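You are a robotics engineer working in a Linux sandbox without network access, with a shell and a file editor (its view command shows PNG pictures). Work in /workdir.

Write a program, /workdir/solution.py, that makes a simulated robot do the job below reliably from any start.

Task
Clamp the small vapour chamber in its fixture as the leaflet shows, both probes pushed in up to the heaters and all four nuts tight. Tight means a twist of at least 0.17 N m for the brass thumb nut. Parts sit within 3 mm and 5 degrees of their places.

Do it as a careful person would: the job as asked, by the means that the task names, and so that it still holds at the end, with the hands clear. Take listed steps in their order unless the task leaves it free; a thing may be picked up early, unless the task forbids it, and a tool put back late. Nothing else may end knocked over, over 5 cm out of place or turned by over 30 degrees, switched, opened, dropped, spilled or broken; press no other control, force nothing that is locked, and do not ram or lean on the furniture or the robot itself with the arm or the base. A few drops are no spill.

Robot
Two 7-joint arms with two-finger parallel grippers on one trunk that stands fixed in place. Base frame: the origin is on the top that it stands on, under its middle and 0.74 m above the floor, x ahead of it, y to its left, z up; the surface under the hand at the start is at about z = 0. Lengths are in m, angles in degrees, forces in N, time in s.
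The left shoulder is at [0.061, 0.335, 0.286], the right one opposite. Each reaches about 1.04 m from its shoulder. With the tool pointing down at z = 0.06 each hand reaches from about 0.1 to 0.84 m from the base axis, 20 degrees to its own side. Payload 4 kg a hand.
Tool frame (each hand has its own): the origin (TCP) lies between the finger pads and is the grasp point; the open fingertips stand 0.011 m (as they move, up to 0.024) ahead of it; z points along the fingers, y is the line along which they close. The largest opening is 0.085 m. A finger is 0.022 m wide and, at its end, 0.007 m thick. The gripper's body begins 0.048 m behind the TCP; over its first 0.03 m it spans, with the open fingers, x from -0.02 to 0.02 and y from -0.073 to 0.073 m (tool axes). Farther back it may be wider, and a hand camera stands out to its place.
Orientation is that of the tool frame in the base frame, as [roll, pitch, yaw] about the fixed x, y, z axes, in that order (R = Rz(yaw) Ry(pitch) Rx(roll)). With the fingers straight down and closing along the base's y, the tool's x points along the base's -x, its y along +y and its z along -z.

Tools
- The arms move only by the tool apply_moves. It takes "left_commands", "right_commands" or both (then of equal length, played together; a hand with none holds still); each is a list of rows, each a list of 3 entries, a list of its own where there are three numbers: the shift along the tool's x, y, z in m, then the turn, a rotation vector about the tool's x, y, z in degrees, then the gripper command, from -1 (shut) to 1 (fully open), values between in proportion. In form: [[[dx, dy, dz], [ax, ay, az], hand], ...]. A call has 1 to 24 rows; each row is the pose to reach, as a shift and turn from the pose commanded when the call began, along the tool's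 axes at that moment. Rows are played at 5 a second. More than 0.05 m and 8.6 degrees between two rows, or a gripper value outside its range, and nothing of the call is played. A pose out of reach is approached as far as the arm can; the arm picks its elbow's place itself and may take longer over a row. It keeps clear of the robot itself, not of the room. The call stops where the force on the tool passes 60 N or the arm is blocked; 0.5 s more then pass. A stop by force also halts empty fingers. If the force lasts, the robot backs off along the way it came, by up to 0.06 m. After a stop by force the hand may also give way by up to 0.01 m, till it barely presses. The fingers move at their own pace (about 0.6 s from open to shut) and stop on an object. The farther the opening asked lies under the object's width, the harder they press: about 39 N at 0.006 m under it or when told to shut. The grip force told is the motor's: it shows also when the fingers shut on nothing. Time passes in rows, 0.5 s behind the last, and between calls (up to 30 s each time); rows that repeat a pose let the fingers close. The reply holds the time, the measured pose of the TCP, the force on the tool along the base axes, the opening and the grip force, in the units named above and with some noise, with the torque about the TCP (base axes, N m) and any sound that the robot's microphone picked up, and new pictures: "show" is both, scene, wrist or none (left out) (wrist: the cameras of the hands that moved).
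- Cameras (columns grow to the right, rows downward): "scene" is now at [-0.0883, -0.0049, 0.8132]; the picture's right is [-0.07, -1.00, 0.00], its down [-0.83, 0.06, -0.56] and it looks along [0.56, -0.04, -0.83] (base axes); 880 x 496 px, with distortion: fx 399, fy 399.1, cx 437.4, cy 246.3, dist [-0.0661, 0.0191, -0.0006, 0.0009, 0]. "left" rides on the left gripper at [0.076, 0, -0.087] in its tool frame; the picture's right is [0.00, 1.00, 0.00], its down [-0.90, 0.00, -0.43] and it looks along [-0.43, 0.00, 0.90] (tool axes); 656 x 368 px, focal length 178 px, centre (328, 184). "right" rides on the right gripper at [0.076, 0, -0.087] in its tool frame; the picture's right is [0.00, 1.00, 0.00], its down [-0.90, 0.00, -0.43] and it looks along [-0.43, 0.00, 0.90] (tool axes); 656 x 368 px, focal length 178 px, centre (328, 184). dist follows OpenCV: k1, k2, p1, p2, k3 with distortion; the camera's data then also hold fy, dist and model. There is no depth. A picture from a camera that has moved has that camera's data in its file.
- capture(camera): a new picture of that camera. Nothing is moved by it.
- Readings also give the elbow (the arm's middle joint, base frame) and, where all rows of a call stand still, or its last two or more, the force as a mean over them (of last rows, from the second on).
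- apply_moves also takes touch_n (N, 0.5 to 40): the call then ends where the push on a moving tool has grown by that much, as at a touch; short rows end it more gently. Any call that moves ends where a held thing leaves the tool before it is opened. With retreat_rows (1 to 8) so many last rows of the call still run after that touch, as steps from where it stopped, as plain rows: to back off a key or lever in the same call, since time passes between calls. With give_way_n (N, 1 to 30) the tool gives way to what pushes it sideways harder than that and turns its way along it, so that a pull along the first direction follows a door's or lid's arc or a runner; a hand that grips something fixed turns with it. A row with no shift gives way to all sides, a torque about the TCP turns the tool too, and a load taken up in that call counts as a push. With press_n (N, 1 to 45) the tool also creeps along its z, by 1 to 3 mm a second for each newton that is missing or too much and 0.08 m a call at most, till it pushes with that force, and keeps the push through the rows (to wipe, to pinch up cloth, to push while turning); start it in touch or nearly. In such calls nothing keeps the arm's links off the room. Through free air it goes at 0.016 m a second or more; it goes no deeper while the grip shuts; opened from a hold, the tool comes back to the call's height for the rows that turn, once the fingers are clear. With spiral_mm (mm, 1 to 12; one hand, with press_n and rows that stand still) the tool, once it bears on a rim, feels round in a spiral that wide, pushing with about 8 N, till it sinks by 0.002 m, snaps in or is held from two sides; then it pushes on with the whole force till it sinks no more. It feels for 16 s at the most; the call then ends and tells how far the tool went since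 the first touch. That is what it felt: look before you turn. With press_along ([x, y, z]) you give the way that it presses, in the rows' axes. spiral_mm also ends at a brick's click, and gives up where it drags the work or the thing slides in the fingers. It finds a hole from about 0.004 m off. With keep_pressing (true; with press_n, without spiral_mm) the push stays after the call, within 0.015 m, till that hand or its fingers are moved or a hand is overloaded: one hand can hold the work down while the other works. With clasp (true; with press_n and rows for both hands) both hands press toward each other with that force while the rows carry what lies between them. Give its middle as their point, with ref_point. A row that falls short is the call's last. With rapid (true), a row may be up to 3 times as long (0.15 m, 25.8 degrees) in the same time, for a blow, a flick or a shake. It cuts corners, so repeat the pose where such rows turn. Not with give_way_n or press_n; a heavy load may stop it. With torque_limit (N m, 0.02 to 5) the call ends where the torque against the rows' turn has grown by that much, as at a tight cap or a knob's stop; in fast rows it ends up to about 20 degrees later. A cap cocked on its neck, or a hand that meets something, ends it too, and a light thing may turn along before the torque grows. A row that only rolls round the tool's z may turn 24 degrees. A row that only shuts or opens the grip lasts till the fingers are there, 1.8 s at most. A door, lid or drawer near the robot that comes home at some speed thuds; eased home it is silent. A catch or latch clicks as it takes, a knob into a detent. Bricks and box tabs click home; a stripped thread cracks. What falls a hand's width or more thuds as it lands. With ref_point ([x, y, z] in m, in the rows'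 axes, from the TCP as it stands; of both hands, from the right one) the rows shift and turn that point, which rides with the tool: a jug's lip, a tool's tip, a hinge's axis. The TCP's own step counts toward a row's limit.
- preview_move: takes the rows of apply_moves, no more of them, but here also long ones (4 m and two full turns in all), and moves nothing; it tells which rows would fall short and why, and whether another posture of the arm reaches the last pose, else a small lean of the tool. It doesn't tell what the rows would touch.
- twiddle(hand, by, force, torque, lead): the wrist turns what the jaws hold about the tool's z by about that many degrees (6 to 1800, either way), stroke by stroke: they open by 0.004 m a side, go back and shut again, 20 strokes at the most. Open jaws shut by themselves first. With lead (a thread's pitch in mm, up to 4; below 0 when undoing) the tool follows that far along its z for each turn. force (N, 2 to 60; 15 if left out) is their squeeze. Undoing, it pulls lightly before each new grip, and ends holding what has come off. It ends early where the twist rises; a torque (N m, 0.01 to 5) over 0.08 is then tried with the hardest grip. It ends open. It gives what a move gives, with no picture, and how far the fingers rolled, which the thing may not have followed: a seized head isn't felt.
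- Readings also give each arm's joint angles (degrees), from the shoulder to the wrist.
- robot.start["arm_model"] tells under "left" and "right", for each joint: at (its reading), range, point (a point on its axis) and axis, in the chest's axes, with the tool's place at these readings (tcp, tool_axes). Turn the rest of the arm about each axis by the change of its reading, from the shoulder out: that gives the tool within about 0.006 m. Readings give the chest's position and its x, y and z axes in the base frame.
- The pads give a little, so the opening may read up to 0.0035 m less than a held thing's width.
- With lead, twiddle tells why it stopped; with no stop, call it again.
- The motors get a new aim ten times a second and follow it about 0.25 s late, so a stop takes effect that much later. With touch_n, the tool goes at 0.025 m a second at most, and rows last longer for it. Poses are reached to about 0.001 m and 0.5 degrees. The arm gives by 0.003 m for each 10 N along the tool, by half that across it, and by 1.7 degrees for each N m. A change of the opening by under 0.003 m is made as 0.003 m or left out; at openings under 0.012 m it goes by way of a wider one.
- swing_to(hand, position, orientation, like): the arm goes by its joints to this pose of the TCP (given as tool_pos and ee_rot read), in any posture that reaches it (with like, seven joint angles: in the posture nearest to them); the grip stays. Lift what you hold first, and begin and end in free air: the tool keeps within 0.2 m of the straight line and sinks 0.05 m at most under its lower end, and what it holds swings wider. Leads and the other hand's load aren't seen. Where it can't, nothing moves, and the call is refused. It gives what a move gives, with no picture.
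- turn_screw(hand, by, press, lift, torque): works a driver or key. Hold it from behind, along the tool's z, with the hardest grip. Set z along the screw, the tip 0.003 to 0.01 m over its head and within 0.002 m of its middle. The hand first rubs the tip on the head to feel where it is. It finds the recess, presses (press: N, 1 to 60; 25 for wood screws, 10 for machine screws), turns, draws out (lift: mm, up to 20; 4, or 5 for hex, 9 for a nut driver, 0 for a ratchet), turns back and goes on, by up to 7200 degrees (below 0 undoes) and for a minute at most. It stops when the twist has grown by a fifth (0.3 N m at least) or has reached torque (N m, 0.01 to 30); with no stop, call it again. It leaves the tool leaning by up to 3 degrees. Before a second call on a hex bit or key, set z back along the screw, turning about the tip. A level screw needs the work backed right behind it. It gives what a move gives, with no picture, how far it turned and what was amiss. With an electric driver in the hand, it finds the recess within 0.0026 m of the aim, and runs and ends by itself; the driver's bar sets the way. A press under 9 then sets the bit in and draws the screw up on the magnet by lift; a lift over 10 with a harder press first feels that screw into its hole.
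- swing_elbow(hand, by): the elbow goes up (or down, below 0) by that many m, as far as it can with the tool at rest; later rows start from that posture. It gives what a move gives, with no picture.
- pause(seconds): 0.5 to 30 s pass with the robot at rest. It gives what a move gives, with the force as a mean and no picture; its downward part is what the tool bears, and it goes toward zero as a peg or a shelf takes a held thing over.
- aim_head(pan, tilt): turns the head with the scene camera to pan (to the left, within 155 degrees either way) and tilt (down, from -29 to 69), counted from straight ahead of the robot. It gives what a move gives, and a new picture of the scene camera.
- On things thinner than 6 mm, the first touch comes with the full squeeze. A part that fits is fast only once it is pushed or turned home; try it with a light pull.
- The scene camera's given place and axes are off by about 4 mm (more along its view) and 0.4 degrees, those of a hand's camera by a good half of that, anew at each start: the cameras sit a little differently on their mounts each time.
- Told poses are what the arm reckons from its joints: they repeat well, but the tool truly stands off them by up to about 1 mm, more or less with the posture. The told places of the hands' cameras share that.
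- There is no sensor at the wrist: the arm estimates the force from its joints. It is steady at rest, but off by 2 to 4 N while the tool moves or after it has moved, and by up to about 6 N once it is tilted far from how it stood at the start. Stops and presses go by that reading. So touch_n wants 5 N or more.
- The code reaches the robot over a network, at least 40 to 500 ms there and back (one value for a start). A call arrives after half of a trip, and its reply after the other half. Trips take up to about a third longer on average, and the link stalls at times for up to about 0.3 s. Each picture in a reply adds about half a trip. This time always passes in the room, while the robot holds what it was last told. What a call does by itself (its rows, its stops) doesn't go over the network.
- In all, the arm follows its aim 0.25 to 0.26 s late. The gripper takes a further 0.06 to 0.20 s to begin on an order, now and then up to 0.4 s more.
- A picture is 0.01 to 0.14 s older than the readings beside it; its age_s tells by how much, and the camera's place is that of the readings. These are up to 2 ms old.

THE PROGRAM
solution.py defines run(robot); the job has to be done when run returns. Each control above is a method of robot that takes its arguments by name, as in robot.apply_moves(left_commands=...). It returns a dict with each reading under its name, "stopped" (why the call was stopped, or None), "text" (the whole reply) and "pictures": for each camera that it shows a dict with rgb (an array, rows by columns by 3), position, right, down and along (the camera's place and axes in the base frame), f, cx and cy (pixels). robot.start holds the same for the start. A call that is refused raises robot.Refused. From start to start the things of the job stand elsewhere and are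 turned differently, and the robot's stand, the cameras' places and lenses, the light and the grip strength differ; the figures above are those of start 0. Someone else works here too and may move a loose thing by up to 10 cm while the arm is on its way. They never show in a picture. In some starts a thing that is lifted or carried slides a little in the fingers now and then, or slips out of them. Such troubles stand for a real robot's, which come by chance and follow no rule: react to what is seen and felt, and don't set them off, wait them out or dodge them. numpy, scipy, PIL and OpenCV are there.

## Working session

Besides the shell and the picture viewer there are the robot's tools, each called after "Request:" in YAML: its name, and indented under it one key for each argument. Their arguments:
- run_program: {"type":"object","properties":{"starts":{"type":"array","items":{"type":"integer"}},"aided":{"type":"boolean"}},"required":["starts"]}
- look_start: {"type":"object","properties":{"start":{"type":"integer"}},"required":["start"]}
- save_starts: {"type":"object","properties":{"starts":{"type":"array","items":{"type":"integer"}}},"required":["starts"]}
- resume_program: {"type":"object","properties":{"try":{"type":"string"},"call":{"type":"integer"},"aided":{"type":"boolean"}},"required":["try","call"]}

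Start 0 reads:
time: 0.0
left_tool_pos: [0.4457, 0.1106, 0.2961]
left_ee_rot: [-179.9, -0.1, 180.0]
left_force: [0.0, 0.0, 0.0]
left_moment: [0.0, 0.0, 0.0]
left_gripper_width: 0.0851
left_finger_force: 0.1
left_joint angles: [7.2, 22.6, -32.9, 84.1, 12.3, 76.9, 139.3]
left_elbow: [0.2179, 0.3169, 0.6749]
right_tool_pos: [0.4698, -0.2734, 0.3196]
right_ee_rot: [180.0, 0.0, 180.0]
right_force: [0.0, 0.0, 0.0]
right_moment: [0.0, 0.0, 0.0]
right_gripper_width: 0.0851
right_finger_force: 0.1
right_joint angles: [-34.3, 26.5, -64.9, 85.7, 24.0, 82.9, 148.8]
right_elbow: [0.206, -0.4401, 0.665]
chest position: [0.0001, 0.0, 0.2858]
chest axes: [[1.0, 0.0, 0.0], [0.0, 1.0, 0.0], [0.0, 0.0, 1.0]]
head pan, tilt: [-4.0, 55.9]
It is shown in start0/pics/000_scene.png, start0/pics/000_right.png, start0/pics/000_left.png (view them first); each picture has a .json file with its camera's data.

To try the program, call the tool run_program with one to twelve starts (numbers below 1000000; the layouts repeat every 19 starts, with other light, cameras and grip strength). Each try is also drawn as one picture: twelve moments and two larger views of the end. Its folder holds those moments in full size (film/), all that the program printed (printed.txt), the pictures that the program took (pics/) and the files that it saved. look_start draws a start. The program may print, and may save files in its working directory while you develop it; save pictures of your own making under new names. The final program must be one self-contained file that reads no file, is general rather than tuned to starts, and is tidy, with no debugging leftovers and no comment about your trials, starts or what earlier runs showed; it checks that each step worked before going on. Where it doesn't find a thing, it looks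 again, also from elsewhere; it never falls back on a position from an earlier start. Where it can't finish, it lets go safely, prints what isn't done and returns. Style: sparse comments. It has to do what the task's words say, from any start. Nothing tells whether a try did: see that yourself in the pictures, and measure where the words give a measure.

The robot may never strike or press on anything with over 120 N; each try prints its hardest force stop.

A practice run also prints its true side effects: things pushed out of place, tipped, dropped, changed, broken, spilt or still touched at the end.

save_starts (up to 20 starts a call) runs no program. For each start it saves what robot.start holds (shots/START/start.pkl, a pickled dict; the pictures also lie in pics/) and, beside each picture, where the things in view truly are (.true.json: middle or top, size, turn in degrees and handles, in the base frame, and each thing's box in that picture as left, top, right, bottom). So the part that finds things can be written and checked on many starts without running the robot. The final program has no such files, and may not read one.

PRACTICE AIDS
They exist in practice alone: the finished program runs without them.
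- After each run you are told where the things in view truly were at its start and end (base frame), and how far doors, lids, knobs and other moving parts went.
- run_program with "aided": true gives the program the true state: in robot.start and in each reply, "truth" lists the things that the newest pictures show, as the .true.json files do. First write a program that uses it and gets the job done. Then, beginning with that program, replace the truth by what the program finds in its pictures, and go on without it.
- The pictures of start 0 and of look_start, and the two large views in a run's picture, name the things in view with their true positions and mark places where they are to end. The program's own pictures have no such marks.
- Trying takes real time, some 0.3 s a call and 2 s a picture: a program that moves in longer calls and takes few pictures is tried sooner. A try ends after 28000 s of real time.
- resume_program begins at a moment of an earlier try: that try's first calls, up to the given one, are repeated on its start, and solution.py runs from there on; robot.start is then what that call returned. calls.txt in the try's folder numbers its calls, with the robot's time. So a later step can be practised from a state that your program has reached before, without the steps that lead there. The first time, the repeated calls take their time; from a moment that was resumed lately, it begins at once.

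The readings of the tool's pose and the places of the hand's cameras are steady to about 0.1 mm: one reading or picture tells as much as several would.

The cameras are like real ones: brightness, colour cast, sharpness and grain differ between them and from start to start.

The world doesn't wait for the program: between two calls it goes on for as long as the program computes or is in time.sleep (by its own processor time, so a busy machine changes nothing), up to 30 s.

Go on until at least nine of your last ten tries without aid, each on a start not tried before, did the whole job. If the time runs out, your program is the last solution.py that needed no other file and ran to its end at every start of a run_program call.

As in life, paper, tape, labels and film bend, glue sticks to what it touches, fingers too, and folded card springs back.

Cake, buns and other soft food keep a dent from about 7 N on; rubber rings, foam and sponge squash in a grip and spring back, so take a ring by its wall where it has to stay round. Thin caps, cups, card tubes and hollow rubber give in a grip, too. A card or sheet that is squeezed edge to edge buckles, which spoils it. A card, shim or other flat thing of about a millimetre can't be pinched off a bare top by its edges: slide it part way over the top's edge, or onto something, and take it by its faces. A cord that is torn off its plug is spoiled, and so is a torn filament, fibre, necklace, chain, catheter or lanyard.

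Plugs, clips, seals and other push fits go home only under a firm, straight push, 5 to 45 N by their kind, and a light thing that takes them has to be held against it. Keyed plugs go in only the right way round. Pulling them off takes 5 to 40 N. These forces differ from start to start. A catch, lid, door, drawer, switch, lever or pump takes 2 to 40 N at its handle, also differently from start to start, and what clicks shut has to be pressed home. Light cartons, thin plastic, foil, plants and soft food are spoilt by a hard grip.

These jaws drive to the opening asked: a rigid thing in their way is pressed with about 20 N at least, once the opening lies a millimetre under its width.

```bash
cd /workdir; ls -laR . | head -60; for f in start0/pics/*.json; do echo $f; cat $f; echo; done; nproc; python3 -V
```

```text
.:
total 16
drwxr-xr-x  4 agent agent 4096 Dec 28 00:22 .
drwxr-xr-x 22 root  root  4096 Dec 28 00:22 ..
drwxr-xr-x  2 agent agent 4096 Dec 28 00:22 pics
drwxr-xr-x  3 agent agent 4096 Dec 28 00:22 start0

./pics:
total 8
drwxr-xr-x 2 agent agent 4096 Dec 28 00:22 .
drwxr-xr-x 4 agent agent 4096 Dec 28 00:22 ..

./start0:
total 12
drwxr-xr-x 3 agent agent 4096 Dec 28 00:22 .
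drwxr-xr-x 4 agent agent 4096 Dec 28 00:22 ..
drwxr-xr-x 2 agent agent 4096 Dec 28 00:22 pics

./start0/pics:
total 1292
drwxr-xr-x 2 agent agent   4096 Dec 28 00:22 .
drwxr-xr-x 3 agent agent   4096 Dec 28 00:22 ..
-rw-r--r-- 1 agent agent    196 Jan  1  1970 000_left.json
-rw-r--r-- 1 agent agent 318156 Jan  1  1970 000_left.png
-rw-r--r-- 1 agent agent    196 Jan  1  1970 000_right.json
-rw-r--r-- 1 agent agent 335888 Jan  1  1970 000_right.png
-rw-r--r-- 1 agent agent    279 Jan  1  1970 000_scene.json
-rw-r--r-- 1 agent agent 640116 Jan  1  1970 000_scene.png
start0/pics/000_left.json
{"position": [0.3698, 0.1111, 0.3823], "right": [0.0019, 1.0, 0.0002], "down": [0.9035, -0.0018, 0.4286], "along": [0.4286, -0.0007, -0.9035], "f": 177.5, "cx": 328.0, "cy": 184.0, "age_s": 0.053}
start0/pics/000_right.json
{"position": [0.3948, -0.2728, 0.4059], "right": [0.0016, 1.0, 0.0021], "down": [0.9027, -0.0023, 0.4303], "along": [0.4303, 0.0012, -0.9027], "f": 177.5, "cx": 328.0, "cy": 184.0, "age_s": 0.025}
start0/pics/000_scene.json
{"position": [-0.0883, -0.0049, 0.8132], "right": [-0.069, -0.9976, 0.0], "down": [-0.8261, 0.0571, -0.5606], "along": [0.5593, -0.0387, -0.8281], "f": 399.0, "cx": 437.4, "cy": 246.3, "fy": 399.1, "dist": [-0.0661, 0.0191, -0.0006, 0.0009, 0], "model": "radial", "age_s": 0.029}
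2
Python 3.13.15
```

View /workdir/start0/pics/000_scene.png

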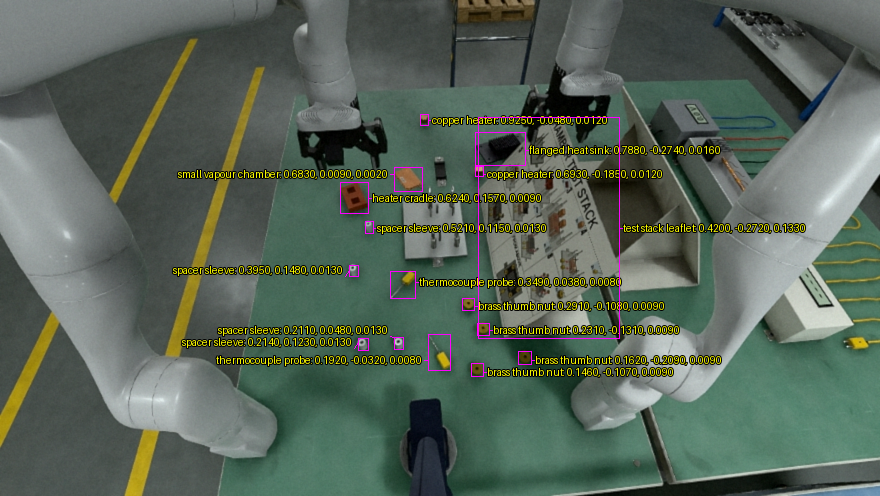

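View /workdir/start0/pics/000_right.png

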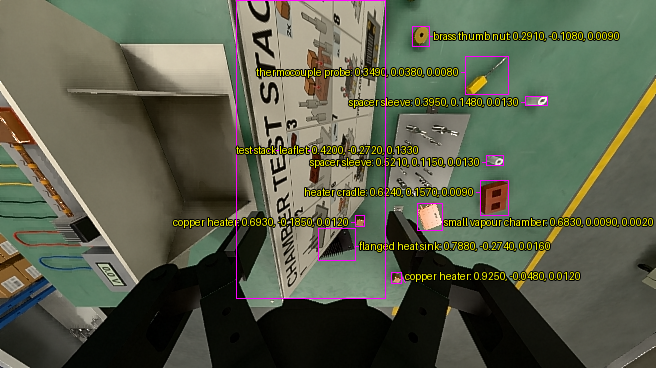

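View /workdir/start0/pics/000_left.png

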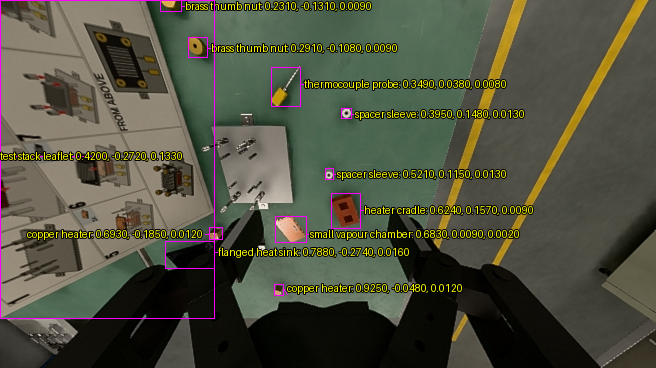

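Request:
save_starts:
  starts: [0,1,2,3,4,5,6,7,8,9,10,11,12,13,14,15,16,17,18]

```text
shots/0: start.pkl, pics/000_scene.true.json, pics/000_right.true.json, pics/000_left.true.json
shots/1: start.pkl, pics/000_scene.true.json, pics/000_right.true.json, pics/000_left.true.json
shots/2: start.pkl, pics/000_scene.true.json, pics/000_right.true.json, pics/000_left.true.json
shots/3: start.pkl, pics/000_scene.true.json, pics/000_right.true.json, pics/000_left.true.json
shots/4: start.pkl, pics/000_scene.true.json, pics/000_right.true.json, pics/000_left.true.json
shots/5: start.pkl, pics/000_scene.true.json, pics/000_right.true.json, pics/000_left.true.json
shots/6: start.pkl, pics/000_scene.true.json, pics/000_right.true.json, pics/000_left.true.json
shots/7: start.pkl, pics/000_scene.true.json, pics/000_right.true.json, pics/000_left.true.json
shots/8: start.pkl, pics/000_scene.true.json, pics/000_right.true.json, pics/000_left.true.json
shots/9: start.pkl, pics/000_scene.true.json, pics/000_right.true.json, pics/000_left.true.json
shots/10: start.pkl, pics/000_scene.true.json, pics/000_right.true.json, pics/000_left.true.json
shots/11: start.pkl, pics/000_scene.true.json, pics/000_right.true.json, pics/000_left.true.json
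shots/12: start.pkl, pics/000_scene.true.json, pics/000_right.true.json, pics/000_left.true.json
shots/13: start.pkl, pics/000_scene.true.json, pics/000_right.true.json, pics/000_left.true.json
shots/14: start.pkl, pics/000_scene.true.json, pics/000_right.true.json, pics/000_left.true.json
shots/15: start.pkl, pics/000_scene.true.json, pics/000_right.true.json, pics/000_left.true.json
shots/16: start.pkl, pics/000_scene.true.json, pics/000_right.true.json, pics/000_left.true.json
shots/17: start.pkl, pics/000_scene.true.json, pics/000_right.true.json, pics/000_left.true.json
shots/18: start.pkl, pics/000_scene.true.json, pics/000_right.true.json, pics/000_left.true.json
```

```bash
cd /workdir; ls -la shots/0 shots/0/pics; cat shots/0/pics/000_scene.true.json; python3 -c "
import pickle
d=pickle.load(open('shots/0/start.pkl','rb'))
for k,v in d.items():
    if k=='pictures':
        for c,p in v.items(): print(c,{a:(b if a!='rgb' else b.shape) for a,b in p.items()})
    else: print(repr(k),v)
"; pip list 2>/dev/null; free -g
```

```text
shots/0:
total 2712
drwxr-xr-x  3 agent agent    4096 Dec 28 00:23 .
drwxr-xr-x 21 agent agent    4096 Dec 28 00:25 ..
drwxr-xr-x  2 agent agent    4096 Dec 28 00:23 pics
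-rw-r--r--  1 agent agent 2762686 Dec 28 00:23 start.pkl

shots/0/pics:
total 1292
drwxr-xr-x 2 agent agent   4096 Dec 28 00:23 .
drwxr-xr-x 3 agent agent   4096 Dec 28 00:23 ..
-rw-r--r-- 1 agent agent    196 Jan  1  1970 000_left.json
-rw-r--r-- 1 agent agent 308725 Jan  1  1970 000_left.png
-rw-r--r-- 1 agent agent   2669 Jan  1  1970 000_left.true.json
-rw-r--r-- 1 agent agent    196 Jan  1  1970 000_right.json
-rw-r--r-- 1 agent agent 331390 Jan  1  1970 000_right.png
-rw-r--r-- 1 agent agent   2643 Jan  1  1970 000_right.true.json
-rw-r--r-- 1 agent agent    279 Jan  1  1970 000_scene.json
-rw-r--r-- 1 agent agent 645629 Jan  1  1970 000_scene.png
-rw-r--r-- 1 agent agent   2824 Jan  1  1970 000_scene.true.json
{"time_s": 0.0, "things": [{"name": "heater cradle", "centre": [0.624, 0.157, 0.009], "size": [0.08, 0.05, 0.018], "yaw": -161.0, "tilt": 0, "foot_top_z": [0.0, 0.018], "box": [340, 182, 368, 213]}, {"name": "copper heater", "centre": [0.693, -0.185, 0.012], "size": [0.02, 0.02, 0.023], "yaw": 174.0, "tilt": 0, "foot_top_z": [0.0, 0.023], "box": [475, 166, 483, 176]}, {"name": "thermocouple probe", "centre": [0.349, 0.038, 0.008], "size": [0.016, 0.08, 0.016], "yaw": 49.0, "tilt": 0, "foot_top_z": [0.0, 0.016], "box": [390, 271, 415, 298]}, {"name": "copper heater", "centre": [0.925, -0.048, 0.012], "size": [0.02, 0.02, 0.023], "yaw": 72.0, "tilt": 0, "foot_top_z": [0.0, 0.023], "box": [420, 114, 428, 125]}, {"name": "thermocouple probe", "centre": [0.192, -0.032, 0.008], "size": [0.016, 0.08, 0.016], "yaw": -65.0, "tilt": 0, "foot_top_z": [0.0, 0.016], "box": [428, 334, 450, 370]}, {"name": "small vapour chamber", "centre": [0.683, 0.009, 0.002], "size": [0.094, 0.05, 0.004], "yaw": -152.0, "tilt": 0, "foot_top_z": [0.0, 0.005], "box": [394, 167, 422, 191]},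 {"name": "flanged heat sink", "centre": [0.788, -0.274, 0.016], "size": [0.15, 0.08, 0.032], "yaw": -72.0, "tilt": 0, "foot_top_z": [0.0, 0.032], "box": [475, 132, 525, 165]}, {"name": "spacer sleeve", "centre": [0.214, 0.123, 0.013], "size": [0.016, 0.016, 0.026], "yaw": -36.0, "tilt": 0, "foot_top_z": [0.0, 0.026], "box": [358, 338, 368, 350]}, {"name": "spacer sleeve", "centre": [0.211, 0.048, 0.013], "size": [0.016, 0.016, 0.026], "yaw": -14.0, "tilt": 0, "foot_top_z": [0.0, 0.026], "box": [394, 337, 403, 349]}, {"name": "spacer sleeve", "centre": [0.521, 0.115, 0.013], "size": [0.016, 0.016, 0.026], "yaw": -80.0, "tilt": 0, "foot_top_z": [0.0, 0.026], "box": [365, 221, 373, 233]}, {"name": "spacer sleeve", "centre": [0.395, 0.148, 0.013], "size": [0.016, 0.016, 0.026], "yaw": -21.0, "tilt": 0, "foot_top_z": [0.0, 0.026], "box": [349, 265, 358, 276]}, {"name": "brass thumb nut", "centre": [0.162, -0.209, 0.009], "size": [0.025, 0.025, 0.017], "yaw": 17.0, "tilt": 0, "foot_top_z": [0.0, 0.017], "box": [518, 351, 531, 364]}, {"name": "brass thumb nut", "centre": [0.146, -0.107, 0.009], "size": [0.025, 0.025, 0.017], "yaw": 130.0, "tilt": 0, "foot_top_z": [0.0, 0.017], "box": [471, 363, 483, 376]}, {"name": "brass thumb nut", "centre": [0.231, -0.131, 0.009], "size": [0.025, 0.025, 0.017], "yaw": -53.0, "tilt": 0, "foot_top_z": [0.0, 0.017], "box": [477, 323, 489, 335]}, {"name": "brass thumb nut", "centre": [0.291, -0.108, 0.009], "size": [0.025, 0.025, 0.017], "yaw": -14.0, "tilt": 0, "foot_top_z": [0.0, 0.017], "box": [462, 298, 474, 310]}, {"name": "test stack leaflet", "centre": [0.42, -0.272, 0.133], "size": [0.42, 0.193, 0.265], "yaw": 180.0, "tilt": 0, "foot_top_z": [0.0, 0.265], "box": [478, 117, 619, 338]}]}'stopped' None
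'text' time: 0.0
left_tool_pos: [0.4457, 0.1106, 0.2961]
left_ee_rot: [-179.9, -0.1, 180.0]
left_force: [0.0, 0.0, 0.0]
left_moment: [0.0, 0.0, 0.0]
left_gripper_width: 0.0851
left_finger_force: 0.1
left_joint angles: [7.2, 22.6, -32.9, 84.1, 12.3, 76.9, 139.3]
left_elbow: [0.2179, 0.3169, 0.6749]
right_tool_pos: [0.4698, -0.2734, 0.3196]
right_ee_rot: [180.0, 0.0, 180.0]
right_force: [0.0, 0.0, 0.0]
right_moment: [0.0, 0.0, 0.0]
right_gripper_width: 0.0851
right_finger_force: 0.1
right_joint angles: [-34.3, 26.5, -64.9, 85.7, 24.0, 82.9, 148.8]
right_elbow: [0.206, -0.4401, 0.665]
chest position: [0.0001, 0.0, 0.2858]
chest axes: [[1.0, 0.0, 0.0], [0.0, 1.0, 0.0], [0.0, 0.0, 1.0]]
head pan, tilt: [-4.0, 55.9]
'time' 0.0
'left_tool_pos' [0.4457, 0.1106, 0.2961]
'left_ee_rot' [-179.9, -0.1, 180.0]
'left_force' [0.0, 0.0, 0.0]
'left_moment' [0.0, 0.0, 0.0]
'left_gripper_width' 0.0851
'left_finger_force' 0.1
'left_joint angles' [7.2, 22.6, -32.9, 84.1, 12.3, 76.9, 139.3]
'left_elbow' [0.2179, 0.3169, 0.6749]
'right_tool_pos' [0.4698, -0.2734, 0.3196]
'right_ee_rot' [180.0, 0.0, 180.0]
'right_force' [0.0, 0.0, 0.0]
'right_moment' [0.0, 0.0, 0.0]
'right_gripper_width' 0.0851
'right_finger_force' 0.1
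'right_joint angles' [-34.3, 26.5, -64.9, 85.7, 24.0, 82.9, 148.8]
'right_elbow' [0.206, -0.4401, 0.665]
'chest position' [0.0001, 0.0, 0.2858]
'chest axes' [[1.0, 0.0, 0.0], [0.0, 1.0, 0.0], [0.0, 0.0, 1.0]]
'head pan, tilt' [-4.0, 55.9]
scene {'position': array([-0.0883, -0.0049,  0.8132]), 'right': array([-0.069 , -0.9976,  0.    ]), 'down': array([-0.8261,  0.0571, -0.5606]), 'along': array([ 0.5593, -0.0387, -0.8281]), 'f': 399.0, 'cx': 437.4, 'cy': 246.3, 'fy': 399.1, 'dist': array([-0.0661,  0.0191, -0.0006,  0.0009,  0.    ]), 'model': 'radial', 'age_s': 0.029, 'rgb': (496, 880, 3)}
right {'position': array([ 0.3948, -0.2728,  0.4059]), 'right': array([0.0016, 1.    , 0.0021]), 'down': array([ 0.9027, -0.0023,  0.4303]), 'along': array([ 0.4303,  0.0012, -0.9027]), 'f': 177.5, 'cx': 328.0, 'cy': 184.0, 'age_s': 0.025, 'rgb': (368, 656, 3)}
left {'position': array([0.3698, 0.1111, 0.3823]), 'right': array([1.9e-03, 1.0e+00, 2.0e-04]), 'down': array([ 0.9035, -0.0018,  0.4286]), 'along': array([ 4.286e-01, -7.000e-04, -9.035e-01]), 'f': 177.5, 'cx': 328.0, 'cy': 184.0, 'age_s': 0.053, 'rgb': (368, 656, 3)}
'arm_model' {'left': {'at': [7.16, 22.65, -32.86, 84.06, 12.28, 76.93, 139.26], 'range': [[-175.0, 175.0], [-126.0, 126.0], [-175.0, 175.0], [2.0, 145.0], [-175.0, 175.0], [-117.0, 117.0], [-175.0, 175.0]], 'point': [[0.06, 0.33, -0.1283], [0.0607, 0.3353, 0.0], [0.1418, 0.3316, 0.1942], [0.2184, 0.3165, 0.3897], [0.3682, 0.1789, 0.3439], [0.4462, 0.1114, 0.3199], [0.4459, 0.111, 0.1525]], 'axis': [[0.0, 0.0, -1.0], [0.1247, 0.9922, 0.0], [0.382, -0.048, 0.9229], [0.6016, 0.771, -0.2089], [0.7373, -0.6365, -0.2262], [0.6532, 0.7572, -0.0018], [-0.0012, -0.0013, -1.0]], 'slides': [False, False, False, False, False, False, False], 'tcp': [0.4457, 0.1108, 0.0104], 'tool_axes':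 [[-1.0, 0.0007, 0.0012], [0.0007, 1.0, -0.0013], [-0.0012, -0.0013, -1.0]]}, 'right': {'at': [-34.33, 26.51, -64.93, 85.75, 24.03, 82.93, 148.8], 'range': [[-175.0, 175.0], [-126.0, 126.0], [-175.0, 175.0], [2.0, 145.0], [-175.0, 175.0], [-117.0, 117.0], [-175.0, 175.0]], 'point': [[0.06, -0.33, -0.1283], [0.057, -0.3344, 0.0], [0.1309, -0.3927, 0.1883], [0.2057, -0.4405, 0.3791], [0.3799, -0.3282, 0.3562], [0.4698, -0.2735, 0.3433], [0.4698, -0.2733, 0.1758]], 'axis': [[0.0, 0.0, 1.0], [0.5639, 0.8258, 0.0], [-0.3686, 0.2517, -0.8949], [-0.4305, 0.807, 0.4043], [-0.849, -0.5141, 0.1222], [-0.518, 0.8554, 0.0001], [-0.0007, -0.0005, 1.0]], 'slides': [False, False, False, False, False, False, False], 'tcp': [0.4699, -0.2732, 0.0338], 'tool_axes': [[-1.0, 0.0001, -0.0007], [0.0001, 1.0, 0.0005], [0.0007, 0.0005, -1.0]]}}
               total        used        free      shared  buff/cache   available
Mem:               3           0           3           0           0           3
Swap:              0           0           0
```

```bash
cd /workdir; mkdir -p tmp; python3 -c "
import cv2,numpy as np
ims=[cv2.imread(f'shots/{i}/pics/000_scene.png') for i in range(19)]
ims.append(ims[0]*0)
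for k in range(5):
    g=np.vstack([np.hstack(ims[4*k:4*k+2]),np.hstack(ims[4*k+2:4*k+4])])
    cv2.imwrite(f'tmp/sc{k}.png',g)
"; python3 -c "
import cv2,scipy,numpy,PIL; print(cv2.__version__,scipy.__version__,numpy.__version__,PIL.__version__)
import importlib
for m in 'matplotlib sklearn torch skimage numba'.split():
    try: importlib.import_module(m); print(m,'ok')
    except Exception as e: print(m,'no')
"; which gcc cc g++
```

```text
4.12.0 1.16.1 2.3.5 12.3.0
matplotlib no
sklearn no
torch no
skimage no
numba nowhich: no gcc in (/usr/local/sbin:/usr/local/bin:/usr/sbin:/usr/bin:/sbin:/bin)
which: no cc in (/usr/local/sbin:/usr/local/bin:/usr/sbin:/usr/bin:/sbin:/bin)
which: no g++ in (/usr/local/sbin:/usr/local/bin:/usr/sbin:/usr/bin:/sbin:/bin)
```

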